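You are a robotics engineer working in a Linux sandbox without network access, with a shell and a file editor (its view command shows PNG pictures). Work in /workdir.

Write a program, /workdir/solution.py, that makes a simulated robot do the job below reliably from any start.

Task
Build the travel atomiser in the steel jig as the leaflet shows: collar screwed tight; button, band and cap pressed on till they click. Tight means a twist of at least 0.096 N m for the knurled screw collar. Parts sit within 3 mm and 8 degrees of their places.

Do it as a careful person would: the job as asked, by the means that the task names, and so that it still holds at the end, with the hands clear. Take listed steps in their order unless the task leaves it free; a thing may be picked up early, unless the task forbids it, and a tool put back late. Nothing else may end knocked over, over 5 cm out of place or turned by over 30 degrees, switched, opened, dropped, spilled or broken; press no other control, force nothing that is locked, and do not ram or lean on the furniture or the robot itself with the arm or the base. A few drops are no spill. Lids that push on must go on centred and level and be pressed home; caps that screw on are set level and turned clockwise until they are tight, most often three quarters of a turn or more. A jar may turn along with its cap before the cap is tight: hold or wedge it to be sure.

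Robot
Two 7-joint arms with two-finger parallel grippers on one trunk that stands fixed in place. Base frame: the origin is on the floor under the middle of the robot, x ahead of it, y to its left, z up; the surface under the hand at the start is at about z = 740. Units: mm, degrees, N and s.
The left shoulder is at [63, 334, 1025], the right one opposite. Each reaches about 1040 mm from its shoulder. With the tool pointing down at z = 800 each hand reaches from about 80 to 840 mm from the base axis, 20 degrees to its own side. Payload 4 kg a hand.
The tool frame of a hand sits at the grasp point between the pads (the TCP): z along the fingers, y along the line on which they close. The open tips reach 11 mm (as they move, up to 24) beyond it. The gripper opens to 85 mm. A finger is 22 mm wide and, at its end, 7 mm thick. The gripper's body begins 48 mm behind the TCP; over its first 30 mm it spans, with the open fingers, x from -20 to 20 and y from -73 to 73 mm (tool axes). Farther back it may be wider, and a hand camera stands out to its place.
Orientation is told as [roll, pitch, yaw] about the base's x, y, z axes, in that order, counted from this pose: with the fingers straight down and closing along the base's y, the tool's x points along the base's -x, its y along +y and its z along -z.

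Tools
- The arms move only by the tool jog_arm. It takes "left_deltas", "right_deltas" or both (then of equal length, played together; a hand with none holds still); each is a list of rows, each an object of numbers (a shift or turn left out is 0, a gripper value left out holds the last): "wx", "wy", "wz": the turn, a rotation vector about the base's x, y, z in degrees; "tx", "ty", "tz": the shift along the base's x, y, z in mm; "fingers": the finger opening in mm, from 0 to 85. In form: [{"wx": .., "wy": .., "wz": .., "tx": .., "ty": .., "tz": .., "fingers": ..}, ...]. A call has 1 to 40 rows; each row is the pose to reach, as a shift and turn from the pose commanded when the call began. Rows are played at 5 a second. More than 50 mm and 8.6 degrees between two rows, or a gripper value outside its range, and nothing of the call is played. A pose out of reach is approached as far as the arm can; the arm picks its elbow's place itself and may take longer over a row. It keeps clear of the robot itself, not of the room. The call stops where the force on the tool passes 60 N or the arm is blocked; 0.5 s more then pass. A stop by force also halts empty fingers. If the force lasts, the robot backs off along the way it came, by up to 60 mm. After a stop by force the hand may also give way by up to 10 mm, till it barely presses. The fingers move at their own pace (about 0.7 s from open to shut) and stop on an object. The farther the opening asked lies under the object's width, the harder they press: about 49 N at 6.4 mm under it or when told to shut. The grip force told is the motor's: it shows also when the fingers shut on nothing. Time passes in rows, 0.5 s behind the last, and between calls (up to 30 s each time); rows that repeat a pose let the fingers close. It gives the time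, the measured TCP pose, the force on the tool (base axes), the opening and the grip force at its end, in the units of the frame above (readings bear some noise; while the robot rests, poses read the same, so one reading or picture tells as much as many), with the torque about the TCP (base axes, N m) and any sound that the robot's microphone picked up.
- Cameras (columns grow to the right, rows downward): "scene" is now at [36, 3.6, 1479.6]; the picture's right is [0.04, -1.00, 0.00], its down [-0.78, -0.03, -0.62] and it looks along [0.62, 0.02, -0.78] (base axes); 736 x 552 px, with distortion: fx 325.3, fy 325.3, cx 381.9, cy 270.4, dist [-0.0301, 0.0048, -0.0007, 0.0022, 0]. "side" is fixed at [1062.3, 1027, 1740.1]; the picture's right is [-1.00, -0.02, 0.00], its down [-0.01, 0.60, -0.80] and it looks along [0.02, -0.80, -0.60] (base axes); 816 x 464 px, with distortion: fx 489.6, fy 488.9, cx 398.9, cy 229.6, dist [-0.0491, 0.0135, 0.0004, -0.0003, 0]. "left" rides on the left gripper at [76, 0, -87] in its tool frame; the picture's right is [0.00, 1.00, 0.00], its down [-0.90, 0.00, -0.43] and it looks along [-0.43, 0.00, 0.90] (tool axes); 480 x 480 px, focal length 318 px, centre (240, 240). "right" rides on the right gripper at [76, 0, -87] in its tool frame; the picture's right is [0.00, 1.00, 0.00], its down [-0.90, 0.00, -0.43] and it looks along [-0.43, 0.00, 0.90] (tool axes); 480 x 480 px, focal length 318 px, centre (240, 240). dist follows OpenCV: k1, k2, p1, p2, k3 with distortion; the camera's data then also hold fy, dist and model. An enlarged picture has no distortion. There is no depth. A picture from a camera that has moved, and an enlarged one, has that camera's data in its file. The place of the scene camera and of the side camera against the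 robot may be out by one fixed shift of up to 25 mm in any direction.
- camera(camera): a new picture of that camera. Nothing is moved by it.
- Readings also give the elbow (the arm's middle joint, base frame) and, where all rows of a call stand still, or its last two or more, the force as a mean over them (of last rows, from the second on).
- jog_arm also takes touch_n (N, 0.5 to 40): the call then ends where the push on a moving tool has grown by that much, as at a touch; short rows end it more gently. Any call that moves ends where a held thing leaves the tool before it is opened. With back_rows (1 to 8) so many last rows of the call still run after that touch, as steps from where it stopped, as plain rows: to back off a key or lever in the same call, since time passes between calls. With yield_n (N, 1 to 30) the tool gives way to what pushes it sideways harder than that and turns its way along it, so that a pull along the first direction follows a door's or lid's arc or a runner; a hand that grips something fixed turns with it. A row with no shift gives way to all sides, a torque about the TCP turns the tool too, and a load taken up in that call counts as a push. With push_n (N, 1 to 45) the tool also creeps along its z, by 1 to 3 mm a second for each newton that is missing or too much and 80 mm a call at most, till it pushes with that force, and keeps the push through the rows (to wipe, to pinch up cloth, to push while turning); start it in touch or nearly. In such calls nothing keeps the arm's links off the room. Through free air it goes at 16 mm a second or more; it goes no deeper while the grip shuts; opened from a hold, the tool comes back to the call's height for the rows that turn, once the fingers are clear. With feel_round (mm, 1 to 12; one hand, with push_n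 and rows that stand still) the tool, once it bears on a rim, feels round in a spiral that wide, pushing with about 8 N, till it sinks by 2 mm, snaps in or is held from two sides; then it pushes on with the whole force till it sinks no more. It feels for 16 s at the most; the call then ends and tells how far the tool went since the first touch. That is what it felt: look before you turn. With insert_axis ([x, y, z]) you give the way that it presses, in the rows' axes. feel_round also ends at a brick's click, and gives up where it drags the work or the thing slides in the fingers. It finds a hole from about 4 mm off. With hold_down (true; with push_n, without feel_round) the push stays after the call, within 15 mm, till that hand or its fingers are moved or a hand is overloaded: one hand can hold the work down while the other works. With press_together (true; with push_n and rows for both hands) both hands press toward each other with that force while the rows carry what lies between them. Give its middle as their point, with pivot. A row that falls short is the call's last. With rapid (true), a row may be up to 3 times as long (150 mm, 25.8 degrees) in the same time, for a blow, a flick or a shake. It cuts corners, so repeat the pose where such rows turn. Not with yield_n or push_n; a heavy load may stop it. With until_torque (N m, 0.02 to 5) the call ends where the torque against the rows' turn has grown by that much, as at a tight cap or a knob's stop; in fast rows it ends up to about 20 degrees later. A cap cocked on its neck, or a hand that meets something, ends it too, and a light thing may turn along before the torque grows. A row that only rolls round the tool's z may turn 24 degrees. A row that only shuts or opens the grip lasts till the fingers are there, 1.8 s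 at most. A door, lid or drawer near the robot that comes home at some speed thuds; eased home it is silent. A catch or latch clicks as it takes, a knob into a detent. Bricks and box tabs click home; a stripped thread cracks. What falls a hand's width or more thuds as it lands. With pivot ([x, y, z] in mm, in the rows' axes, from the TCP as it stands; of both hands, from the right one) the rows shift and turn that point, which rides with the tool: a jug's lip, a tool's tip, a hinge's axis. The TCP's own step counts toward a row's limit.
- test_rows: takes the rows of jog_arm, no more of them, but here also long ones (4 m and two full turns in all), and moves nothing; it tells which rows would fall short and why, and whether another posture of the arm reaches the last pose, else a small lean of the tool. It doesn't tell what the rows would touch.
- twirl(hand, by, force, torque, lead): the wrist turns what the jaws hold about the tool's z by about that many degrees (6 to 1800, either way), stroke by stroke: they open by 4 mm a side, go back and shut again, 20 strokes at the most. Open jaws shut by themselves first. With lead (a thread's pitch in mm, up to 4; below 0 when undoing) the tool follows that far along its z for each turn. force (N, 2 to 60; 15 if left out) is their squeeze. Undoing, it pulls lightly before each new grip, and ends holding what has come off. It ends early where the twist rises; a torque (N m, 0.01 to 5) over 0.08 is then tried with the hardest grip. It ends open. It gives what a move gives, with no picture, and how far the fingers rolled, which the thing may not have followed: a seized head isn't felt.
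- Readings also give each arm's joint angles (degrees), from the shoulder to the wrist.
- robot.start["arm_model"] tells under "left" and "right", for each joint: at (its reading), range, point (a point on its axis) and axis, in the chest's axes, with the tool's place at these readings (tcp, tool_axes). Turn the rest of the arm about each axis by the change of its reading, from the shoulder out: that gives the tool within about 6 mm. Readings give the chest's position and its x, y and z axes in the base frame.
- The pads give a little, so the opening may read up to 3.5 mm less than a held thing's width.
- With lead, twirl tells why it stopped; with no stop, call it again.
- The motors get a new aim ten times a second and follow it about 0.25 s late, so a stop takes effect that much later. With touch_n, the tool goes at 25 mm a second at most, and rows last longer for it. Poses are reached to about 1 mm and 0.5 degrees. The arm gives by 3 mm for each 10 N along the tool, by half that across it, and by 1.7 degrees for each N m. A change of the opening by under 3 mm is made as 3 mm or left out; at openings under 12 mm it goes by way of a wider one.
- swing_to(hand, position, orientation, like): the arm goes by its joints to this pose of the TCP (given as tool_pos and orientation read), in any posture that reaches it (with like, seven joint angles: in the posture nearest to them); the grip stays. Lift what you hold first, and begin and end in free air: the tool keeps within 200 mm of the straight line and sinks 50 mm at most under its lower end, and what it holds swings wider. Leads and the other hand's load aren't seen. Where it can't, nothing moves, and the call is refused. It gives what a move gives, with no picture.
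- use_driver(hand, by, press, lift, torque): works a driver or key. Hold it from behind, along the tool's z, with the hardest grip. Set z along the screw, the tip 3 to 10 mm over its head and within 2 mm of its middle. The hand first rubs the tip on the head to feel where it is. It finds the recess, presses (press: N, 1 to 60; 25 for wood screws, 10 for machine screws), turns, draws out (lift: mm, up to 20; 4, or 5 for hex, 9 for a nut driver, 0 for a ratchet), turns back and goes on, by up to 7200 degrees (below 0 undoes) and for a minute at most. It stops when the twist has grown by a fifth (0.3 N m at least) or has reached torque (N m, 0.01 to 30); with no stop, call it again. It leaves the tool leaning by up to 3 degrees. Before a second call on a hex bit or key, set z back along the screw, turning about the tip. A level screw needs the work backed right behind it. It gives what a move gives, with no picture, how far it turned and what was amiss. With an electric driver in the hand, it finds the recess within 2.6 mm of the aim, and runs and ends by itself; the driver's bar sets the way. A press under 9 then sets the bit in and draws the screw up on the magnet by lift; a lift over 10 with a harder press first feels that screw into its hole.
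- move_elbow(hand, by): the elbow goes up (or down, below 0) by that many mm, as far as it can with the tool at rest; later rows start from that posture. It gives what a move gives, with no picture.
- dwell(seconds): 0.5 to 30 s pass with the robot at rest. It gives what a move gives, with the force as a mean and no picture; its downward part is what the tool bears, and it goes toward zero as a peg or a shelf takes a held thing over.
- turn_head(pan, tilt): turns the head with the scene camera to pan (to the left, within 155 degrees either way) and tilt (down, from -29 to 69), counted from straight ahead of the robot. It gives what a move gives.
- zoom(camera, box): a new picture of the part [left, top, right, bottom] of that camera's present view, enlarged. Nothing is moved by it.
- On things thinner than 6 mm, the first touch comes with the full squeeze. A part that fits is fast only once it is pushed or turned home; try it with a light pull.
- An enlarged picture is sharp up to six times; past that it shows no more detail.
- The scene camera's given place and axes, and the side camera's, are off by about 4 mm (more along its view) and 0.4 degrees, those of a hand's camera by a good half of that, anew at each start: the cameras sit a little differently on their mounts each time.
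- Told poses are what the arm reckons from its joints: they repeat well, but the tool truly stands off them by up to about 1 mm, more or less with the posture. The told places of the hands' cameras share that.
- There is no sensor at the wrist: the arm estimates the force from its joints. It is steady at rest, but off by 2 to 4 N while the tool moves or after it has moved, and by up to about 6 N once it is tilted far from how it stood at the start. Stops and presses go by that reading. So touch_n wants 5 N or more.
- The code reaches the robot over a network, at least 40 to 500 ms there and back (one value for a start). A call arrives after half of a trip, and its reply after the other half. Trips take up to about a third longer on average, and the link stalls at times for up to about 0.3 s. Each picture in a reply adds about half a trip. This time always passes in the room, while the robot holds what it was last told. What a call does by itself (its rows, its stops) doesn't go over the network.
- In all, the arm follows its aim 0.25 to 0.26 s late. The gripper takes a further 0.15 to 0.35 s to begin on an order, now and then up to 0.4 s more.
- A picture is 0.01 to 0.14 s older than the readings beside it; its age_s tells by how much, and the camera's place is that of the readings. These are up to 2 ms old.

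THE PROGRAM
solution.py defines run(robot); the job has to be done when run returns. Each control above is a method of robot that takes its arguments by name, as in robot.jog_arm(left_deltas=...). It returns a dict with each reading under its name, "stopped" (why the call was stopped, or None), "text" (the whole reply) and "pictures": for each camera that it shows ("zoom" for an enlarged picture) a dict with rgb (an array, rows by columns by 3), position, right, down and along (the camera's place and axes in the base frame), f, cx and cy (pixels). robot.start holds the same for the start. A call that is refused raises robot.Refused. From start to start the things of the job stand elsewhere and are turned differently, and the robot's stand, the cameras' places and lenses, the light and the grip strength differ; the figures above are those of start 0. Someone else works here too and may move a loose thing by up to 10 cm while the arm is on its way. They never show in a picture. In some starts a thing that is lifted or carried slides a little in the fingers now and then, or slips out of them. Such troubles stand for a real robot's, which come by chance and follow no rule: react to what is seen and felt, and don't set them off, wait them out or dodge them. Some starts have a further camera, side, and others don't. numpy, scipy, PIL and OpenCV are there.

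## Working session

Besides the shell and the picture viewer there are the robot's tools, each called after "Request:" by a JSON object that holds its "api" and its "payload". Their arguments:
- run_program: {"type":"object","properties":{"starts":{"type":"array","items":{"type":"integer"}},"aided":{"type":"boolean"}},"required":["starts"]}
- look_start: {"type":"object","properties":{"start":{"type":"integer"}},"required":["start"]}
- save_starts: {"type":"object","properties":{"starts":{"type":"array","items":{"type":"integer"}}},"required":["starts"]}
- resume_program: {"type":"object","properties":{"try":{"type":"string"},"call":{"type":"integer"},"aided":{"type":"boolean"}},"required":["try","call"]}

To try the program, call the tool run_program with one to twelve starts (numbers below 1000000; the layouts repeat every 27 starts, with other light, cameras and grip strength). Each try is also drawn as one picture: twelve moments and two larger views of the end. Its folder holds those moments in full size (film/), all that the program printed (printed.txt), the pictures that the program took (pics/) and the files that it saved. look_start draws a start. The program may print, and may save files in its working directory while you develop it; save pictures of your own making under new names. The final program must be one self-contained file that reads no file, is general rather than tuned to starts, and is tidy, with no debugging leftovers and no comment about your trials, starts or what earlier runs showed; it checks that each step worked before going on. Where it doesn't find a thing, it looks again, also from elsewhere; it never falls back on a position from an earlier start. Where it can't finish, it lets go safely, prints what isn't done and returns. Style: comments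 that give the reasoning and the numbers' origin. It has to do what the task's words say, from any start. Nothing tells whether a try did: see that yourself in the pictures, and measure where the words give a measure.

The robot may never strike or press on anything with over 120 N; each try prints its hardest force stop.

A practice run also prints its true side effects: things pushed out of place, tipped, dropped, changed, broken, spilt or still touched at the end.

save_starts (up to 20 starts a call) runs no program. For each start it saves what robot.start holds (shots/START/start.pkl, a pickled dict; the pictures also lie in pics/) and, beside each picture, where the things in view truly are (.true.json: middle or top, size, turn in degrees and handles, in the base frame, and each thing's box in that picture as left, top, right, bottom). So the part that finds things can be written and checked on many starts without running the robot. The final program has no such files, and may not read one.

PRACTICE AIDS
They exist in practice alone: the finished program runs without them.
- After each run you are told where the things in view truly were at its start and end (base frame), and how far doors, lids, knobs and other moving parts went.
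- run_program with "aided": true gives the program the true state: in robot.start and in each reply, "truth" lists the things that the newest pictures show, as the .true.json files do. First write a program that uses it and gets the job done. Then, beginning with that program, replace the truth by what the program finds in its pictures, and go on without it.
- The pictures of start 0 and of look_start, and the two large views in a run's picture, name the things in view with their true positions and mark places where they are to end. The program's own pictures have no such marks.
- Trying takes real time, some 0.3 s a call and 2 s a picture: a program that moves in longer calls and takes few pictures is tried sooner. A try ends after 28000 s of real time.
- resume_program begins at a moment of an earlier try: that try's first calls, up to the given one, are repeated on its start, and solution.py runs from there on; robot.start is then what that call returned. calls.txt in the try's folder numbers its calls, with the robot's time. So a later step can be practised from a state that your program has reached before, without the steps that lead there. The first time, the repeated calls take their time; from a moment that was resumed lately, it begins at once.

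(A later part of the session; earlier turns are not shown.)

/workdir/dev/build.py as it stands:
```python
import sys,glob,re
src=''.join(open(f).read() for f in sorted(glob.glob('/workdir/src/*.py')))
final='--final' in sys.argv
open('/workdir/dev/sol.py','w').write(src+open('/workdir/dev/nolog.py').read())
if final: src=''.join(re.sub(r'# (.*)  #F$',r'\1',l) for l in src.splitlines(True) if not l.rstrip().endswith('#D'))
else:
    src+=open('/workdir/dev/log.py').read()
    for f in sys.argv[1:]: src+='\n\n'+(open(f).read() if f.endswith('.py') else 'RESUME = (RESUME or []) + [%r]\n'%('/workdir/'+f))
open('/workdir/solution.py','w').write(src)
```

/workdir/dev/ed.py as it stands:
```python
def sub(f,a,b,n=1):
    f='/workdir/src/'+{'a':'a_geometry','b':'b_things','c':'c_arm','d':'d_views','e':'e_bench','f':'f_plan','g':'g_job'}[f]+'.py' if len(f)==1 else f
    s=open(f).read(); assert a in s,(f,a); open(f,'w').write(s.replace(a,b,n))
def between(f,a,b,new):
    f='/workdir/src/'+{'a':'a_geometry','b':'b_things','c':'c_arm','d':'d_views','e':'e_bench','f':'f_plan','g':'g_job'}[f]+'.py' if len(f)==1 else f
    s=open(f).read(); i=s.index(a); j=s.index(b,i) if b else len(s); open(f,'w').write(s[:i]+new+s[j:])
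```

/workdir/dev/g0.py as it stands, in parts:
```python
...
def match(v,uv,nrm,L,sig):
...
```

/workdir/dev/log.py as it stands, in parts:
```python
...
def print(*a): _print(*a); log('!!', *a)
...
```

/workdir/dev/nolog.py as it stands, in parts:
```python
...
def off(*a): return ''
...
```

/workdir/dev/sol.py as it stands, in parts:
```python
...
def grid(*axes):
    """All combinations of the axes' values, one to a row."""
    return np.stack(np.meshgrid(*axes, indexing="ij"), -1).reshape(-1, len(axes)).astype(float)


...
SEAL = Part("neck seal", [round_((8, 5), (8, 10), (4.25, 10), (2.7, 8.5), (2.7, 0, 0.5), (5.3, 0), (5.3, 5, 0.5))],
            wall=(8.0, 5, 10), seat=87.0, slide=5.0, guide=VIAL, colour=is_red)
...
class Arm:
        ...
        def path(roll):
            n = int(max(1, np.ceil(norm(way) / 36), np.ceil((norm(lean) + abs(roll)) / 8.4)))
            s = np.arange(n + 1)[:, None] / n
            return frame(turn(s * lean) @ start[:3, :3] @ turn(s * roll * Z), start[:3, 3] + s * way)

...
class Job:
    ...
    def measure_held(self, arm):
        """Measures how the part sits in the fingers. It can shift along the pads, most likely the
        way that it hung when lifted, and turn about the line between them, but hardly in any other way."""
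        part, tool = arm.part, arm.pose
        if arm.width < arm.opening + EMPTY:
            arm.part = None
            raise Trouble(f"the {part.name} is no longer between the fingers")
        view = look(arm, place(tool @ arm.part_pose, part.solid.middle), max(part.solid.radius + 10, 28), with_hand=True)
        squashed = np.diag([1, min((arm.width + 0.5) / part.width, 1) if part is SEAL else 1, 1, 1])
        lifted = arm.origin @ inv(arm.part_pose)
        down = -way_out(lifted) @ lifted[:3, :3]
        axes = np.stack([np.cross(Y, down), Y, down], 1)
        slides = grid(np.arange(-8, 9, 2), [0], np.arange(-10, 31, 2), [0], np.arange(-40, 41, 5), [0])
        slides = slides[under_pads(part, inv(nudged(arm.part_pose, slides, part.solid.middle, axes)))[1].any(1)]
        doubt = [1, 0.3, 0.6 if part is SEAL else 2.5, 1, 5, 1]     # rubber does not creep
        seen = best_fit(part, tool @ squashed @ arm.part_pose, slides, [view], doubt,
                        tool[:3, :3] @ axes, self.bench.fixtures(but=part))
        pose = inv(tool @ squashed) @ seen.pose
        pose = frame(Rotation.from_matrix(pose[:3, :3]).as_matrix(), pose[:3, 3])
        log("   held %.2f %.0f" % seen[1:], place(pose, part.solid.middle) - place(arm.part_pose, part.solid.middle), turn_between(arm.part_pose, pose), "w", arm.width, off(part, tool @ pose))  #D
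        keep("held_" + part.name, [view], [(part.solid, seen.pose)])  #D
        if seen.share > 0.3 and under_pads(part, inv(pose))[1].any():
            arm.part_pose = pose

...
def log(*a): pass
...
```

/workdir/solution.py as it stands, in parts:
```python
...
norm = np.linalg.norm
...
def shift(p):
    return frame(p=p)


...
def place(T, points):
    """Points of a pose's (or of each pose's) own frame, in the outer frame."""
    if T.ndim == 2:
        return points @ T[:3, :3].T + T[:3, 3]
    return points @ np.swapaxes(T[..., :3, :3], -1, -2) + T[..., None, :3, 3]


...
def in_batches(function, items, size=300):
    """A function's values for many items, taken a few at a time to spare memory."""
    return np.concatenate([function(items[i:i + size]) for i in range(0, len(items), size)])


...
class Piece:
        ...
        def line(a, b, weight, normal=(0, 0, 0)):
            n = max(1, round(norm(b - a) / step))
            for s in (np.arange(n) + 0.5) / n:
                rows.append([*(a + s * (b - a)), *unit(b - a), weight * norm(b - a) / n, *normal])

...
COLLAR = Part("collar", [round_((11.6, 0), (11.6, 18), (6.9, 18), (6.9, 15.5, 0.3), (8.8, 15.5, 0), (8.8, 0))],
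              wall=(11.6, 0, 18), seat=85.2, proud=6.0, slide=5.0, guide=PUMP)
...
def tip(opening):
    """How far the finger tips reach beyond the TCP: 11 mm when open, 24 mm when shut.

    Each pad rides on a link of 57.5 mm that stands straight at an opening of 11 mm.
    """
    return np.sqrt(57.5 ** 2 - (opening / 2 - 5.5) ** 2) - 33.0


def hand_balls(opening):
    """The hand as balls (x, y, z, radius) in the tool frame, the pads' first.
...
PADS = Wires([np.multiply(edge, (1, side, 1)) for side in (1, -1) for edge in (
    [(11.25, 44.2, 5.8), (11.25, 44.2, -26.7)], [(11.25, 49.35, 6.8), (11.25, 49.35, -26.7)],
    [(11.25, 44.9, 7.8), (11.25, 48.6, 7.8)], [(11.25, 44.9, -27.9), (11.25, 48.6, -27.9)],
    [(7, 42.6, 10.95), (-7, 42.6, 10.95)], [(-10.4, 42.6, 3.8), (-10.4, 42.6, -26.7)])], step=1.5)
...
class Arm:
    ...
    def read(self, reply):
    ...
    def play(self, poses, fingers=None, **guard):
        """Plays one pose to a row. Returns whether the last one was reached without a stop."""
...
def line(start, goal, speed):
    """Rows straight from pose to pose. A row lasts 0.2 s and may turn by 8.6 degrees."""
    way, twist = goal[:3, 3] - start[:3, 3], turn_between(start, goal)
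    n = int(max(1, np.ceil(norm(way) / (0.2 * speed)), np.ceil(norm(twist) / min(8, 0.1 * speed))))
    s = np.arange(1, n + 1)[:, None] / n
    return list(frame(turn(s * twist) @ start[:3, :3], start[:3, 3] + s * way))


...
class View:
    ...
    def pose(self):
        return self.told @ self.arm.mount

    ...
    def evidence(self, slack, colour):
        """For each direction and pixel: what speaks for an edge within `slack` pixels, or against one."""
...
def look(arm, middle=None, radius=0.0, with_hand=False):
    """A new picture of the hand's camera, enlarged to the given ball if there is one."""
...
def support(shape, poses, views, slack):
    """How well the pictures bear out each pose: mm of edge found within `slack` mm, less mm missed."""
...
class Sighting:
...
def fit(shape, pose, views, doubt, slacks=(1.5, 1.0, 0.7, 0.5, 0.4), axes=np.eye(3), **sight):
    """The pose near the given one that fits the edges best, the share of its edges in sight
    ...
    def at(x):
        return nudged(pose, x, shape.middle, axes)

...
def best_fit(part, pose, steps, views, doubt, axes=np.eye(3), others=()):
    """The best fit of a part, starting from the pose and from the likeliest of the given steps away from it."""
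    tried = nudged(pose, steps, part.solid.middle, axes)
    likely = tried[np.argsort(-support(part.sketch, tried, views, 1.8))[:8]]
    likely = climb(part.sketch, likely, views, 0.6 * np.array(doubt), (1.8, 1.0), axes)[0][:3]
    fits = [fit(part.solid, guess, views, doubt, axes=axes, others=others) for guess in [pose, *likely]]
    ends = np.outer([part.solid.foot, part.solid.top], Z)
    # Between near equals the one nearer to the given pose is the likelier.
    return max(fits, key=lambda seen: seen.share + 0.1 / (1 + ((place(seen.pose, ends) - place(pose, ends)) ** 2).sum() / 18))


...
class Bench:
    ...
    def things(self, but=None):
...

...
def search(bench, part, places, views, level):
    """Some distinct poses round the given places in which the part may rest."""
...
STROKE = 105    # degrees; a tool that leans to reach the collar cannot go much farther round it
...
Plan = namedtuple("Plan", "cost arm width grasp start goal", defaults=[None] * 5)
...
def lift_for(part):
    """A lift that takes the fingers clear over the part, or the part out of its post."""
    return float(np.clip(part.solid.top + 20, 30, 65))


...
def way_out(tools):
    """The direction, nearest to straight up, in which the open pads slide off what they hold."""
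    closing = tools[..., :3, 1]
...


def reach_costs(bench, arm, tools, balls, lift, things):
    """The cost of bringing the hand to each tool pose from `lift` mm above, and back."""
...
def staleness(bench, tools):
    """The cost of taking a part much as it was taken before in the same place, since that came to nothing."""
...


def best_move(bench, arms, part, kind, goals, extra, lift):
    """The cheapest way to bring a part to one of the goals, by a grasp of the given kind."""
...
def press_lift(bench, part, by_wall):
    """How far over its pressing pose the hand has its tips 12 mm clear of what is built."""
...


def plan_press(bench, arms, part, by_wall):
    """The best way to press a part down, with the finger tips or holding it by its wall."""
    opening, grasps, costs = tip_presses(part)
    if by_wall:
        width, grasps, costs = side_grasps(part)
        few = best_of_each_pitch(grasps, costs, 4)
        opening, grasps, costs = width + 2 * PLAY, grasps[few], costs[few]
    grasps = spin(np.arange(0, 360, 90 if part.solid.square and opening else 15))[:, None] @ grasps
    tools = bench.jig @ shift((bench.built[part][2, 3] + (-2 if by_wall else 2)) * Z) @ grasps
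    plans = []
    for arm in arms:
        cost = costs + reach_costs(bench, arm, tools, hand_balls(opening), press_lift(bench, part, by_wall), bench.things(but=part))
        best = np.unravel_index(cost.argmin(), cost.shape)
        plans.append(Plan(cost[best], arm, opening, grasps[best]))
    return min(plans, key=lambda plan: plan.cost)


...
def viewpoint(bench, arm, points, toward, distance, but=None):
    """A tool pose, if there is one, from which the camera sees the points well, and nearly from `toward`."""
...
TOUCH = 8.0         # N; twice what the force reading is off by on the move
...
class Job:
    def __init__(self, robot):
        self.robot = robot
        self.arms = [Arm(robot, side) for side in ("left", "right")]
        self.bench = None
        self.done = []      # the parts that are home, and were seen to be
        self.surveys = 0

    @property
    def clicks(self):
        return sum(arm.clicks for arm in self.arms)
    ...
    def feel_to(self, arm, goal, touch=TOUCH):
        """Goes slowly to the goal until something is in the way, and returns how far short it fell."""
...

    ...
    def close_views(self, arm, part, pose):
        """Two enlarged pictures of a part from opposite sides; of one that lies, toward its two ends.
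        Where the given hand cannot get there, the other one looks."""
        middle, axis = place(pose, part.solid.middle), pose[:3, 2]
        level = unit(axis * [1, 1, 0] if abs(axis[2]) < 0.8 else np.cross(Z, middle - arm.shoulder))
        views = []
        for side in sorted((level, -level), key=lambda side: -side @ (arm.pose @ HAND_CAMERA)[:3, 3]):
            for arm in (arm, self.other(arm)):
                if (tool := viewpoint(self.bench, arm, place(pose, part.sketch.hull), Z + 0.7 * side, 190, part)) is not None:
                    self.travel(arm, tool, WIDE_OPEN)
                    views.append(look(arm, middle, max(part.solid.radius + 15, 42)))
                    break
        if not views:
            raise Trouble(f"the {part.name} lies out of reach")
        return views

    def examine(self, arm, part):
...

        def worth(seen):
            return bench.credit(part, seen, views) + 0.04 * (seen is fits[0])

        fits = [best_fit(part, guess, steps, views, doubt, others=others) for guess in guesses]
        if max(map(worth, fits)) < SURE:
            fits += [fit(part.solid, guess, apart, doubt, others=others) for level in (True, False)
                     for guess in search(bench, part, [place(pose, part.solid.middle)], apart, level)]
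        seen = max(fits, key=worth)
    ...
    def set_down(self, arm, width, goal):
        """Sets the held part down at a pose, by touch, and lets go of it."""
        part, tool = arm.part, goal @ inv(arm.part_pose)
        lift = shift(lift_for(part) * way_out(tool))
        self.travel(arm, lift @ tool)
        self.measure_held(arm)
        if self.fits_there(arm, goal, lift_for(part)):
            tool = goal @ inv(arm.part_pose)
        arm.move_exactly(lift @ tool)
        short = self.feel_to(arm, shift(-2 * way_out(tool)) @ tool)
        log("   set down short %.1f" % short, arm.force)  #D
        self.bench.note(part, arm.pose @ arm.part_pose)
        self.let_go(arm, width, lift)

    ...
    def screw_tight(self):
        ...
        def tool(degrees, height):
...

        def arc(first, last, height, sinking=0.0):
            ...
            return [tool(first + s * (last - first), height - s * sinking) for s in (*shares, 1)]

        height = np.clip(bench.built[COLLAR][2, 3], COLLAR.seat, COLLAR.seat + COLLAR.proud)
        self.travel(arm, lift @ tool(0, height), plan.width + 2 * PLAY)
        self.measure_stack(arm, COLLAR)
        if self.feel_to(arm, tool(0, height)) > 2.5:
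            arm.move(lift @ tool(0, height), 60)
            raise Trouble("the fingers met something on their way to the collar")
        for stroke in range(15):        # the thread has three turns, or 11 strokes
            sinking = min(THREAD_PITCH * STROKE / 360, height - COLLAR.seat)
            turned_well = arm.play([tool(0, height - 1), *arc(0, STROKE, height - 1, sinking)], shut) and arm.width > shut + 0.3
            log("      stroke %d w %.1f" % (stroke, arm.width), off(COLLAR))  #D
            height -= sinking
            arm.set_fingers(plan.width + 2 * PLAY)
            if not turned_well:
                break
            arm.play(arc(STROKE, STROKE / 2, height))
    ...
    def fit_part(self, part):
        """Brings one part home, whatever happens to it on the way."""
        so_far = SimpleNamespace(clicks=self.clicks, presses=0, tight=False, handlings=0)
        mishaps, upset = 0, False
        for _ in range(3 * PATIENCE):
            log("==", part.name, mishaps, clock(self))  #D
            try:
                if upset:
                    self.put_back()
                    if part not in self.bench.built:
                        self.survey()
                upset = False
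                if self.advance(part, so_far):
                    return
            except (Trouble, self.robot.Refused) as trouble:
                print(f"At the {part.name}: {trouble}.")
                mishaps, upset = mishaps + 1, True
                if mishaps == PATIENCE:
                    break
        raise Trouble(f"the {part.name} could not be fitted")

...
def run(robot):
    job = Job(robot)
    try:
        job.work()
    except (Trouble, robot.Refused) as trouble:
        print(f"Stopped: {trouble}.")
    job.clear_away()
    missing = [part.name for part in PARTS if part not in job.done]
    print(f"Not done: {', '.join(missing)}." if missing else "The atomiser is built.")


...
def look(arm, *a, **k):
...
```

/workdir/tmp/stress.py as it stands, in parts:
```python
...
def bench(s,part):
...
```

```bash
cd /workdir && python - <<'E'
import sys; sys.path.insert(0,'dev')
from ed import *
sub('g','min((arm.width + 0.5) / part.width, 1) if part is SEAL','min(arm.width / part.width, 1) if part is SEAL')
sub('g','''        slides = grid(np.arange(-8, 9, 2), [0], np.arange(-10, 31, 2), [0], np.arange(-40, 41, 5), [0])
''','''        creeps = part is not SEAL       # the rubber clings, or else is gone
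        slides = grid(np.arange(-8, 9, 2), [0], np.arange(-10, 31, 2) if creeps else [0], [0], np.arange(-40, 41, 5), [0])
''')
sub('g','''        doubt = [1, 0.3, 0.6 if part is SEAL else 2.5, 1, 5, 1]     # rubber does not creep
''','''        doubt = [1, 0.3, 2.5 if creeps else 0.3, 1, 5, 1]
''')
E
python - <<'E'
import glob,re,collections
C=collections.defaultdict(list)
for f in sorted(glob.glob('/workdir/runs/04[345]_start*/log.txt')):
    part=None;n=0
    for l in open(f):
        m=re.match(r'== (.*?) \d+ call',l)
        if m:
            if n: C[part].append(n)
            part=m[1];n=0
        if 'in short' in l: n+=1
for p,v in C.items(): print(p,len(v),collections.Counter(v))
M=collections.Counter()
for f in sorted(glob.glob('/workdir/runs/04[45]_start*/log.txt')):
    for l in open(f):
        if l.startswith('!! At'): M[re.sub(r'\d+','N',l.strip())]+=1
for k,v in M.most_common(): print(v,k)
E
```

```text
case 20 Counter({1: 20})
vial 20 Counter({1: 20})
neck seal 31 Counter({1: 27, 6: 2, 2: 1, 3: 1})
pump 20 Counter({1: 20})
collar 20 Counter({1: 15, 2: 4, 3: 1})
button 20 Counter({1: 18, 3: 2})
sleeve 20 Counter({1: 16, 3: 4})
band 20 Counter({1: 17, 2: 2, 3: 1})
cap 20 Counter({1: 17, 3: 2, 2: 1})
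3 !! At the neck seal: the neck seal slipped out of the fingers.
3 !! At the button: the button is no longer where it was.
2 !! At the band: the band is no longer where it was.
2 !! At the neck seal: the neck seal is not where it was expected.
1 !! At the collar: the collar is no longer where it was.
1 !! At the case: the case is not where it was expected.
1 !! At the case: the case slipped out of the fingers.
1 !! At the neck seal: the fingers closed to N mm, which is not the neck seal's width.
1 !! At the case: the case was not found.
1 !! At the sleeve: the sleeve slipped out of the fingers.
1 !! At the cap: the right arm finds no way to where it is needed.
1 !! At the cap: the cap is not where it was expected.
1 !! At the neck seal: the neck seal is no longer between the fingers.
1 !! At the cap: the cap is no longer where it was.
```

```bash
cd /workdir && python dev/build.py --final && python -m py_compile solution.py && wc solution.py && (python -m pyflakes solution.py || true) 2>&1 | head; python - <<'E'
import ast,re,collections
src=open('/workdir/solution.py').read(); t=ast.parse(src)
uses=collections.Counter()
for n in ast.walk(t):
    if isinstance(n,ast.Name) and isinstance(n.ctx,ast.Load): uses[n.id]+=1
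    if isinstance(n,ast.Attribute) and isinstance(n.ctx,ast.Load): uses[n.attr]+=1
for n in ast.walk(t):
    if isinstance(n,(ast.FunctionDef,ast.ClassDef)) and not uses[n.name] and not n.name.startswith('__'): print('unused def',n.name)
    if isinstance(n,(ast.Import,ast.ImportFrom)):
        for a in n.names:
            if not uses[(a.asname or a.name)]: print('unused import',a.name)
    if isinstance(n,ast.Attribute) and isinstance(n.ctx,ast.Store) and not uses[n.attr]: print('unused attr',n.attr,n.lineno)
for n in t.body:
    if isinstance(n,ast.Assign):
        for m in ast.walk(n):
            if isinstance(m,ast.Name) and isinstance(m.ctx,ast.Store) and not uses[m.id] and m.id!='_': print('unused const',m.id)
for f in ast.walk(t):
    if isinstance(f,ast.FunctionDef):
        st={m.id for m in ast.walk(f) if isinstance(m,ast.Name) and isinstance(m.ctx,ast.Store)}|{a.arg for a in f.args.args}
        ld={m.id for m in ast.walk(f) if isinstance(m,ast.Name) and isinstance(m.ctx,ast.Load)}
        for v in st-ld-{'_','self'}: print('unused local',f.name,v)
print(max(len(l) for l in src.splitlines()), sum(len(l)>120 for l in src.splitlines()))
print([l for l in src.splitlines() if re.search(r'log\(|keep\(|show_p|#D|#F|open\(|pickle|truth',l)])
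E
cat src/a_geometry.py
```

```text
  2125  14644 113205 solution.py
python3.13: No module named pyflakes
unused def run
unused local in_sight eye
unused local hides eye
unused local set_down short
unused local screw_tight stroke
137 25
['        gx, gy = (cv2.Sobel(np.log(self.light), cv2.CV_32F, *order, scale=1 / 8) for order in ((1, 0), (0, 1)))']
"""Builds the travel atomiser in its steel jig.

The leaflet's order is: case, vial, neck seal, pump, collar, button, sleeve, band, cap.

Every part is a square or round body with a known profile. It is found by matching the
profile's edges in the hand cameras' pictures, since the metal mirrors its surroundings and
the vial is glass. For each part a hand and a grasp are chosen that suit both the way it lies
and its place in the jig. Over the jig the part is measured in the fingers, set in under a
force limit, pressed or screwed home, and looked at again.

Units are mm, degrees and N. A pose is a 4 x 4 matrix. A part's own frame has its origin in the
middle of its foot and z along its axis, upward as it sits in the finished atomiser.
"""
from collections import namedtuple
from copy import copy
from functools import cache, cached_property, partial
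from itertools import permutations, product
from types import SimpleNamespace

import cv2
import numpy as np
from scipy import sparse
from scipy.spatial.transform import Rotation

X, Y, Z = np.eye(3)
inv = np.linalg.inv
norm = np.linalg.norm


class Trouble(Exception):
    """A step did not work out; the text says what was seen or felt."""


# ---------------------------------------------------------------------------------------------
# Poses
# ---------------------------------------------------------------------------------------------

def frame(R=np.eye(3), p=(0.0, 0.0, 0.0)):
    """The pose, or stack of poses, with axes R and origin p."""
    R, p = np.asarray(R, float), np.asarray(p, float)
    T = np.zeros(np.broadcast_shapes(R.shape[:-2], p.shape[:-1]) + (4, 4))
    T[..., :3, :3], T[..., :3, 3], T[..., 3, 3] = R, p, 1.0
    return T


def shift(p):
    return frame(p=p)


def turn(vector):
    """Rotation matrices for rotation vectors in degrees."""
    vector = np.asarray(vector, float)
    flat = Rotation.from_rotvec(vector.reshape(-1, 3), degrees=True).as_matrix()
    return flat.reshape(vector.shape + (3,))


def spin(degrees):
    """Poses that only turn about z."""
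    return frame(turn(np.multiply.outer(degrees, Z)))


def turn_between(A, B):
    """The rotation vector, in base axes, that takes pose A's axes to pose B's."""
    return Rotation.from_matrix(B[:3, :3] @ A[:3, :3].T).as_rotvec(degrees=True)


def swing(a, b):
    """The shortest rotation vector from direction a to direction b."""
    axis = np.cross(a, b)
    return unit(axis) * np.degrees(np.arctan2(norm(axis, axis=-1), (a * b).sum(-1)))[..., None]


def turned(T, vector, pivot):
    """Pose T turned about a point."""
    return shift(pivot) @ frame(turn(vector)) @ shift(-np.asarray(pivot)) @ T


def place(T, points):
    """Points of a pose's (or of each pose's) own frame, in the outer frame."""
    if T.ndim == 2:
        return points @ T[:3, :3].T + T[:3, 3]
    return points @ np.swapaxes(T[..., :3, :3], -1, -2) + T[..., None, :3, 3]


def unit(v):
    return v / np.maximum(norm(v, axis=-1, keepdims=True), 1e-9)


def angle(a, b):
    return np.degrees(np.arccos(np.clip((unit(a) * unit(b)).sum(-1), -1, 1)))


def wrap(degrees, period=360.0):
    return (degrees + period / 2) % period - period / 2


def heading(T):
    return np.degrees(np.arctan2(T[1, 0], T[0, 0]))


def grid(*axes):
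    """All combinations of the axes' values, one to a row."""
    return np.stack(np.meshgrid(*axes, indexing="ij"), -1).reshape(-1, len(axes)).astype(float)


def in_batches(function, items, size=300):
    """A function's values for many items, taken a few at a time to spare memory."""
    return np.concatenate([function(items[i:i + size]) for i in range(0, len(items), size)])


def box_distance(points, low, high):
    """Signed distance from points to a box along the axes."""
    d = np.maximum(np.subtract(low, points), np.subtract(points, high))
    return norm(np.maximum(d, 0), axis=-1) + np.minimum(d.max(-1), 0)


# ---------------------------------------------------------------------------------------------
# Shapes
# ---------------------------------------------------------------------------------------------

def sphere(count):
    """Directions spread evenly over the sphere (a Fibonacci spiral)."""
    z = 1 - (2 * np.arange(count) + 1) / count
    round_z = np.arange(count) * np.pi * (3 - np.sqrt(5))
    return np.stack([np.sqrt(1 - z * z) * np.cos(round_z), np.sqrt(1 - z * z) * np.sin(round_z), z], 1)


class Wires:
    """A shape known only by straight edges, with points along them every `step` mm."""

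    SIDES = sphere(600)     # 8 degrees apart
    colour = None           # if given, a test for the pixels that its edges must border on

    def __init__(self, segments, step):
        points, ways = [], []
        for a, b in np.asarray(segments, float):
            n = max(2, round(norm(b - a) / step))
            points.append(a + np.outer((np.arange(n) + 0.5) / n, b - a))
            ways.append(np.tile(unit(b - a), (n, 1)))
        self.points, self.ways = np.vstack(points), np.vstack(ways)
        self.weights = np.full(len(self.points), float(step))
        self.middle = self.points.mean(0)

    def in_sight(self, eye):
        return np.ones(len(self.points), bool)

    def hides(self, points, eye):
        return np.zeros(len(points), bool)

    @cached_property
    def aspects(self):
        """From each side: the points in sight and their weights, padded to one length."""
        weights = np.array([self.in_sight(self.middle + 250 * side) * norm(np.cross(self.ways, side), axis=1)
                            for side in self.SIDES]) * self.weights
        order = np.argsort(-weights, axis=1)[:, :(weights > 0).sum(1).max()]
        return order, np.take_along_axis(weights, order, 1)


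def outline(corners):
    return [(corners[i - 1], corners[i]) for i in range(len(corners))]


class Piece:
    """A profile of (half width, height) corners, swept round z as a square or as a circle.

    A third number in a corner is how surely its edge shows in a picture (1 if left out).
    """

    CELL, LOW, HIGH, WIDE = 0.1, -70.0, 100.0, 60.0     # the distance table; all pieces fit in it

    def __init__(self, square, profile, glass=False):
        self.square, self.glass = square, glass
        self.profile = np.array([(*corner, 1.0)[:3] for corner in profile], float)
        polygon = self.profile[:, :2] - [0, self.LOW]
        polygon[polygon[:, 0] == 0, 0] = -1             # the axis is no surface
        solid = np.zeros((round((self.HIGH - self.LOW) / self.CELL), round(self.WIDE / self.CELL)), np.uint8)
        cv2.fillPoly(solid, [np.round(polygon / self.CELL).astype(np.int32)], 1)
        outside = cv2.distanceTransform(1 - solid, cv2.DIST_L2, cv2.DIST_MASK_PRECISE)
        inside = cv2.distanceTransform(solid, cv2.DIST_L2, cv2.DIST_MASK_PRECISE)
        self.table = np.round(10 * (outside - np.maximum(inside - 1, 0))).astype(np.int16)     # in tenths of a cell

    def distance(self, points):
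        x, y, z = points[..., 0], points[..., 1], points[..., 2]
        r = np.maximum(abs(x), abs(y)) if self.square else np.hypot(x, y)
        rc, zc = np.minimum(r, self.WIDE - 1), np.clip(z, self.LOW, self.HIGH - 1)
        near = self.table[((zc - self.LOW) / self.CELL + 0.5).astype(int), (rc / self.CELL + 0.5).astype(int)]
        return near * (self.CELL / 10) + np.maximum(r - rc, abs(z - zc))

    def edges(self, step, least_gap):
        """Rows of point, direction, weight (in mm of edge) and, for a round wall's outline, its normal."""
        rows, kept = [], []

        def line(a, b, weight, normal=(0, 0, 0)):
            n = max(1, round(norm(b - a) / step))
            for s in (np.arange(n) + 0.5) / n:
                rows.append([*(a + s * (b - a)), *unit(b - a), weight * norm(b - a) / n, *normal])

        quarters = turn(np.outer([0, 90, 180, 270], Z))
        for (r, z, weight), (r2, z2, weight2) in zip(self.profile, np.roll(self.profile, -1, 0)):
            if r == 0:
                continue
            if weight and all(np.hypot(r - a, z - b) >= least_gap for a, b in kept):
                kept.append((r, z))
                if self.square:
                    for R in quarters:
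                        line(R @ [r, -r, z], R @ [r, r, z], weight)
                else:
                    n = max(8, round(2 * np.pi * r / step))
                    for R in turn(np.outer(np.arange(n) * 360 / n, Z)):
                        rows.append([*(R @ [r, 0, z]), *R[:, 1], weight * 2 * np.pi * r / n, 0, 0, 0])
            if r == r2 and abs(z2 - z) > 2.5 and weight * weight2:
                if self.square:     # corners inside a tube are dim
                    for R in quarters:
                        line(R @ [r, r, z], R @ [r, r, z2], min(weight, weight2) * (1 if z2 > z else 0.3))
                elif z2 > z:
                    for R in turn(np.outer(np.arange(0, 360, Solid.FACET), Z)):
                        line(R @ [r, 0, z], R @ [r, 0, z2], min(weight, weight2), R[:, 0])
        return rows


class Solid(Wires):
    """Pieces on one axis, with points along their edges every `step` mm."""

    FACET = 10.0    # a round wall's outline is taken from lines this many degrees apart

    def __init__(self, pieces, step, least_gap=0.0):
        self.pieces = pieces
        self.square = any(piece.square for piece in pieces)
        rows = np.array([row for piece in pieces for row in piece.edges(step, least_gap)])
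        self.points, self.ways, self.weights, self.normals = rows[:, :3], rows[:, 3:6], rows[:, 6], rows[:, 7:]
        corners = np.vstack([piece.profile for piece in pieces])
        self.foot, self.top, self.half = corners[:, 1].min(), corners[:, 1].max(), corners[:, 0].max()
        self.middle = Z * (self.foot + self.top) / 2
        self.hull = self.points[~self.normals.any(1)]
        self.radius = norm(self.hull - self.middle, axis=1).max()

    def distance(self, points):
        return np.min([piece.distance(points) for piece in self.pieces], 0)

    def encloses(self, points):
        """Which points lie well inside the solid's outer bounds, be it hollow there or not."""
        r = abs(points[:, :2]).max(1) if self.square else norm(points[:, :2], axis=1)
        return (r < self.half - 2) & (points[:, 2] > self.foot + 2) & (points[:, 2] < self.top - 2)

    def hides(self, points, eye):
        """Which points this solid hides from the eye (both in its own frame)."""
        ray = unit(eye - points)
        nearest = ((self.middle - points) * ray).sum(1)
        close = np.flatnonzero(norm(points + ray * nearest[:, None] - self.middle, axis=1) < self.radius + 1)
        first = np.maximum(nearest[close] - self.radius, 0.4)
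        # Steps of 1.2 mm cannot pass through the thinnest wall (2.5 mm) unnoticed.
        along = first[:, None] + np.arange(0, 2 * self.radius, 1.2)
        samples = points[close, None] + along[..., None] * ray[close, None]
        hidden = np.zeros(len(points), bool)
        for piece in self.pieces:
            if not piece.glass:
                hidden[close] |= (piece.distance(samples) < -0.12).any(1)
        return hidden

    def in_sight(self, eye):
        """Which edge points show from the eye (in the solid's own frame)."""
        level_ray = unit((eye - self.points) * [1, 1, 0])
        shown = abs((level_ray * self.normals).sum(1)) <= np.sin(np.radians(self.FACET / 2))
        shown[shown] = ~self.hides(self.points[shown], eye)
        return shown


class Group(Wires):
    """The edges that some solids, each at its pose, show to one eye. They are matched as one body."""

    def __init__(self, things, eye):
        rows = np.vstack([np.c_[place(at, solid.points), solid.ways @ at[:3, :3].T, solid.weights]
                          [solid.in_sight(place(inv(at), eye))] for solid, at in things])
        for solid, at in things:
            rows = rows[~solid.hides(place(inv(at), rows[:, :3]), place(inv(at), eye))]
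        self.points, self.ways, self.weights = rows[:, :3], rows[:, 3:6], rows[:, 6]
        self.middle = things[0][1][:3, 3]
```

```bash
cd /workdir && for f in src/*.py; do awk -v f=$(basename $f | cut -c1) 'length($0)>120 && $0 !~ /#D$/ {print f":"NR":"$0}' $f; done
```

```text
d:62:                finger = grid([-12, 12], side * (self.width / 2 + np.array([-0.7, 13])), tip(self.width) + np.array([0, -48]))
d:116:                layers.append(cv2.addWeighted(layer, 1, cv2.blur(layer, (8 * slack + 9,) * 2), -0.5, -20, dtype=cv2.CV_8S))
d:143:        picture = arm.robot.zoom(camera=arm.side, box=[*map(float, pixel - half), *map(float, pixel + half)])["pictures"]["zoom"]
d:172:        cells, which = np.unique(np.ravel_multi_index((layer, at[..., 1], at[..., 0]), evidence.shape), return_inverse=True)
d:174:        drawn = sparse.csr_matrix((weights.astype(np.float32).ravel() / 100, which.ravel(), rows), (len(poses), len(cells)))
d:283:    fits = [fit(shape, shift(step) @ pose, views, doubt, **options) for step in grid([0, -2.5, 2.5], [0, -2.5, 2.5], [0])]
d:295:    return max(fits, key=lambda seen: seen.share + 0.1 / (1 + ((place(seen.pose, ends) - place(pose, ends)) ** 2).sum() / 18))
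e:38:    pads, share, _ = fit(PADS, tried[support(PADS, tried, [view], 1.2).argmax()], [view], [5, 5, 5, 0, 0, 0], (0.8, 0.5, 0.3))
e:132:        return (upright > np.cos(np.radians(8))) & (norm(middle[:, :2], axis=1) < 5) & (part.seat - 8 < foot) & (foot < rim - 1.2)
f:55:    heights = np.union1d(np.linspace(low + 1, high - 1, int(np.clip((high - low) / 2, 7, 12))), [max(high - 4.5, low + 1)])
f:128:            gap = in_batches(partial(gaps, bench, arm, balls=balls, things=things), shift(height * out[open_]) @ tools[open_])
f:171:            best = np.minimum(best, costs[i] + onward[i] + reach_costs(bench, arm, tools, balls, lift_for(part), things).min(1))
f:201:            taking = costs[batch, None] + staleness(bench, tools) + reach_costs(bench, arm, tools, balls, lift_for(part), things)
f:204:                    total = taking[i].min() + extra + reach_costs(bench, arm, goals @ grasps[batch[i]], balls, lift, things)
f:206:                        best = Plan(total.min(), arm, width, grasps[batch[i]], starts[taking[i].argmin()], goals[total.argmin()])
f:223:        best = min((best_move(bench, arms, part, kind, shift(fall * Z) @ goals, extra, lift_for(part)) for kind in kinds),
f:267:        cost = costs + reach_costs(bench, arm, tools, hand_balls(opening), press_lift(bench, part, by_wall), bench.things(but=part))
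g:140:                if (tool := viewpoint(self.bench, arm, place(pose, part.sketch.hull), Z + 0.7 * side, 190, part)) is not None:
g:157:            guesses, steps = [pose, pose @ part.upside_down][:2 - part.either_way_up], grid(near, near, near, [0], [0], [0])
g:221:        view = look(arm, place(tool @ arm.part_pose, part.solid.middle), max(part.solid.radius + 10, 28), with_hand=True)
g:227:        slides = grid(np.arange(-8, 9, 2), [0], np.arange(-10, 31, 2) if creeps else [0], [0], np.arange(-40, 41, 5), [0])
g:283:        return np.isfinite(reach_costs(self.bench, arm, tool[None], hand_balls(arm.width), lift, self.bench.things(but=arm.part))[0])
g:307:        for other in sorted(set(bench.loose) - {part}, key=lambda other: norm(bench.loose[other][:3, 3] - bench.loose[part][:3, 3]))[:3]:
g:353:            arm.play(line(arm.aim, entry @ tool, 25) + line(entry @ tool, shift(-1.5 * Z) @ centring @ tool, 25), touch_n=TOUCH)
g:439:            turned_well = arm.play([tool(0, height - 1), *arc(0, STROKE, height - 1, sinking)], shut) and arm.width > shut + 0.3
```

```bash
cd /workdir && python - <<'E'
import sys; sys.path.insert(0,'dev')
from ed import *
sub('d','''                finger = grid([-12, 12], side * (self.width / 2 + np.array([-0.7, 13])), tip(self.width) + np.array([0, -48]))
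''','''                finger = grid([-12, 12], side * (self.width / 2 + np.array([-0.7, 13])), [0, -48]) + tip(self.width) * Z
''')
sub('d','''                layers.append(cv2.addWeighted(layer, 1, cv2.blur(layer, (8 * slack + 9,) * 2), -0.5, -20, dtype=cv2.CV_8S))
''','''                crowd = cv2.blur(layer, (8 * slack + 9,) * 2)
                layers.append(cv2.addWeighted(layer, 1, crowd, -0.5, -20, dtype=cv2.CV_8S))
''')
sub('d','''        picture = arm.robot.zoom(camera=arm.side, box=[*map(float, pixel - half), *map(float, pixel + half)])["pictures"]["zoom"]
''','''        picture = arm.robot.zoom(camera=arm.side, box=np.r_[pixel - half, pixel + half].tolist())["pictures"]["zoom"]
''')
sub('d','''        cells, which = np.unique(np.ravel_multi_index((layer, at[..., 1], at[..., 0]), evidence.shape), return_inverse=True)
''','''        flat = np.ravel_multi_index((layer, at[..., 1], at[..., 0]), evidence.shape).ravel()
        cells, which = np.unique(flat, return_inverse=True)
''')
sub('d','''.ravel() / 100, which.ravel(), rows)''','''.ravel() / 100, which, rows)''')
sub('d','''    fits = [fit(shape, shift(step) @ pose, views, doubt, **options) for step in grid([0, -2.5, 2.5], [0, -2.5, 2.5], [0])]
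''','''    steps = grid([0, -2.5, 2.5], [0, -2.5, 2.5], [0])
    fits = [fit(shape, shift(step) @ pose, views, doubt, **options) for step in steps]
''')
sub('d','''    # Between near equals the one nearer to the given pose is the likelier.
    return max(fits, key=lambda seen: seen.share + 0.1 / (1 + ((place(seen.pose, ends) - place(pose, ends)) ** 2).sum() / 18))
''','''
    def worth(seen):
        """Between near equals, the one whose ends lie within 3 mm of where they were expected is the likelier."""
        return seen.share + 0.1 / (1 + np.mean(norm(place(seen.pose, ends) - place(pose, ends), axis=1) ** 2) / 3 ** 2)

    return max(fits, key=worth)
''')
sub('e','''    pads, share, _ = fit(PADS, tried[support(PADS, tried, [view], 1.2).argmax()], [view], [5, 5, 5, 0, 0, 0], (0.8, 0.5, 0.3))
''','''    best = tried[support(PADS, tried, [view], 1.2).argmax()]
    pads, share, _ = fit(PADS, best, [view], [5, 5, 5, 0, 0, 0], (0.8, 0.5, 0.3))
''')
sub('e','''        return (upright > np.cos(np.radians(8))) & (norm(middle[:, :2], axis=1) < 5) & (part.seat - 8 < foot) & (foot < rim - 1.2)
''','''        on_axis = (upright > np.cos(np.radians(8))) & (norm(middle[:, :2], axis=1) < 5)
        return on_axis & (part.seat - 8 < foot) & (foot < rim - 1.2)
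''')
sub('f','''    heights = np.union1d(np.linspace(low + 1, high - 1, int(np.clip((high - low) / 2, 7, 12))), [max(high - 4.5, low + 1)])
''','''    heights = np.linspace(low + 1, high - 1, int(np.clip((high - low) / 2, 7, 12)))
    heights = np.union1d(heights, [max(high - 4.5, low + 1)])
''')
sub('f','''            gap = in_batches(partial(gaps, bench, arm, balls=balls, things=things), shift(height * out[open_]) @ tools[open_])
''','''            raised = shift(height * out[open_]) @ tools[open_]
            gap = in_batches(partial(gaps, bench, arm, balls=balls, things=things), raised)
''')
sub('f','''            best = np.minimum(best, costs[i] + onward[i] + reach_costs(bench, arm, tools, balls, lift_for(part), things).min(1))
''','''            taking = reach_costs(bench, arm, tools, balls, lift_for(part), things).min(1)
            best = np.minimum(best, costs[i] + taking + onward[i])
''')
sub('f','''            taking = costs[batch, None] + staleness(bench, tools) + reach_costs(bench, arm, tools, balls, lift_for(part), things)
''','''            taking = reach_costs(bench, arm, tools, balls, lift_for(part), things)
            taking += costs[batch, None] + staleness(bench, tools)
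''')
sub('f','''                    total = taking[i].min() + extra + reach_costs(bench, arm, goals @ grasps[batch[i]], balls, lift, things)
''','''                    grasp = grasps[batch[i]]
                    total = taking[i].min() + extra + reach_costs(bench, arm, goals @ grasp, balls, lift, things)
''')
sub('f','Plan(total.min(), arm, width, grasps[batch[i]], starts','Plan(total.min(), arm, width, grasp, starts')
sub('f','''        best = min((best_move(bench, arms, part, kind, shift(fall * Z) @ goals, extra, lift_for(part)) for kind in kinds),
                   key=lambda plan: plan.cost)
''','''        plans = [best_move(bench, arms, part, kind, shift(fall * Z) @ goals, extra, lift_for(part)) for kind in kinds]
        best = min(plans, key=lambda plan: plan.cost)
''')
sub('f','''    plans = []
    for arm in arms:
        cost = costs + reach_costs(bench, arm, tools, hand_balls(opening), press_lift(bench, part, by_wall), bench.things(but=part))
''','''    lift, plans = press_lift(bench, part, by_wall), []
    for arm in arms:
        cost = costs + reach_costs(bench, arm, tools, hand_balls(opening), lift, bench.things(but=part))
''')
sub('g','''        middle, axis = place(pose, part.solid.middle), pose[:3, 2]
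''','''        middle, axis, hull = place(pose, part.solid.middle), pose[:3, 2], place(pose, part.sketch.hull)
''')
sub('g','viewpoint(self.bench, arm, place(pose, part.sketch.hull), Z + 0.7','viewpoint(self.bench, arm, hull, Z + 0.7')
sub('g','''            guesses, steps = [pose, pose @ part.upside_down][:2 - part.either_way_up], grid(near, near, near, [0], [0], [0])
''','''            guesses = [pose] if part.either_way_up else [pose, pose @ part.upside_down]
            steps = grid(near, near, near, [0], [0], [0])
''')
sub('g','''        view = look(arm, place(tool @ arm.part_pose, part.solid.middle), max(part.solid.radius + 10, 28), with_hand=True)
''','''        middle = place(tool @ arm.part_pose, part.solid.middle)
        view = look(arm, middle, max(part.solid.radius + 10, 28), with_hand=True)
''')
sub('g','''        creeps = part is not SEAL       # the rubber clings, or else is gone
        slides = grid(np.arange(-8, 9, 2), [0], np.arange(-10, 31, 2) if creeps else [0], [0], np.arange(-40, 41, 5), [0])
''','''        creep, creep_doubt = ([0], 0.3) if part is SEAL else (np.arange(-10, 31, 2), 2.5)      # rubber clings
        slides = grid(np.arange(-8, 9, 2), [0], creep, [0], np.arange(-40, 41, 5), [0])
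''')
sub('g','''        doubt = [1, 0.3, 2.5 if creeps else 0.3, 1, 5, 1]
        seen = best_fit(part, tool @ squashed @ arm.part_pose, slides, [view], doubt,
''','''        seen = best_fit(part, tool @ squashed @ arm.part_pose, slides, [view], [1, 0.3, creep_doubt, 1, 5, 1],
''')
sub('g','''        return np.isfinite(reach_costs(self.bench, arm, tool[None], hand_balls(arm.width), lift, self.bench.things(but=arm.part))[0])
''','''        things = self.bench.things(but=arm.part)
        return np.isfinite(reach_costs(self.bench, arm, tool[None], hand_balls(arm.width), lift, things)[0])
''')
sub('g','''        for other in sorted(set(bench.loose) - {part}, key=lambda other: norm(bench.loose[other][:3, 3] - bench.loose[part][:3, 3]))[:3]:
''','''        away = {other: norm((at - bench.loose[part])[:3, 3]) for other, at in bench.loose.items() if other is not part}
        for other in sorted(away, key=away.get)[:3]:
''')
sub('g','''            arm.play(line(arm.aim, entry @ tool, 25) + line(entry @ tool, shift(-1.5 * Z) @ centring @ tool, 25), touch_n=TOUCH)
''','''            lowest = shift(-1.5 * Z) @ centring @ tool
            arm.play(line(arm.aim, entry @ tool, 25) + line(entry @ tool, lowest, 25), touch_n=TOUCH)
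''')
sub('g','''            turned_well = arm.play([tool(0, height - 1), *arc(0, STROKE, height - 1, sinking)], shut) and arm.width > shut + 0.3
            log("      stroke %d w %.1f" % (stroke, arm.width), off(COLLAR))  #D
''','''            rows = [tool(0, height - 1), *arc(0, STROKE, height - 1, sinking)]
            turned_well = arm.play(rows, shut) and arm.width > shut + 0.3
            log("      stroke w %.1f" % arm.width, off(COLLAR))  #D
''')
sub('g','for stroke in range(15):        #','for _ in range(15):     #')
sub('g','''        short = self.feel_to(arm, shift(-2 * way_out(tool)) @ tool)
        log("   set down short %.1f" % short, arm.force)  #D
''','''        self.feel_to(arm, shift(-2 * way_out(tool)) @ tool)
        log("   set down", arm.force)  #D
''')
sub('g','''        self.surveys = 0
''','''        self.surveys = 0
        # What a step can fail with. numpy raises ValueError where a picture or a plan leaves nothing to choose from.
        self.failures = (Trouble, robot.Refused, ValueError)
''')
sub('g','except (Trouble, self.robot.Refused) as trouble:','except self.failures as trouble:',2)
sub('g','except (Trouble, robot.Refused) as trouble:','except job.failures as trouble:')
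sub('g','''                print(f"At the {part.name}: {trouble}.")
''','''                print(f"At the {part.name}: {trouble}.")
                if isinstance(trouble, ValueError): log(traceback.format_exc())  #D
''')
E
for f in src/*.py; do awk -v f=$(basename $f | cut -c1) 'length($0)>120 && $0 !~ /#D$/ {print f":"NR":"$0}' $f; done; python dev/build.py && python -m py_compile solution.py; cat dev/sm.sh; cat dev/nolog.py
```

```text
#!/bin/bash
# sm.sh run: one compact summary for each start
for d in /workdir/runs/$1_start*; do
 echo "--- $(basename $d) $(grep '^end' $d/log.txt) | sunk $(grep -c 'elbow sunk' $d/log.txt) wouldhit $(grep -c 'would hit' $d/log.txt) noroute $(grep -c 'no route' $d/log.txt) | $(grep '^==' $d/log.txt | awk '{print $2}' | uniq -c | awk '{printf "%s%s ", substr($2,1,3), $1}')"
 grep "leant\|blocked\|Traceback\|Error\|thud\|crack" $d/log.txt | cut -c1-170 | tr -s ' ' | head -${2:-6}
done

def log(*a): pass
def keep(*a,**k): pass
def off(*a): return ''
resume=show_parts=show_plan=clock=log
```

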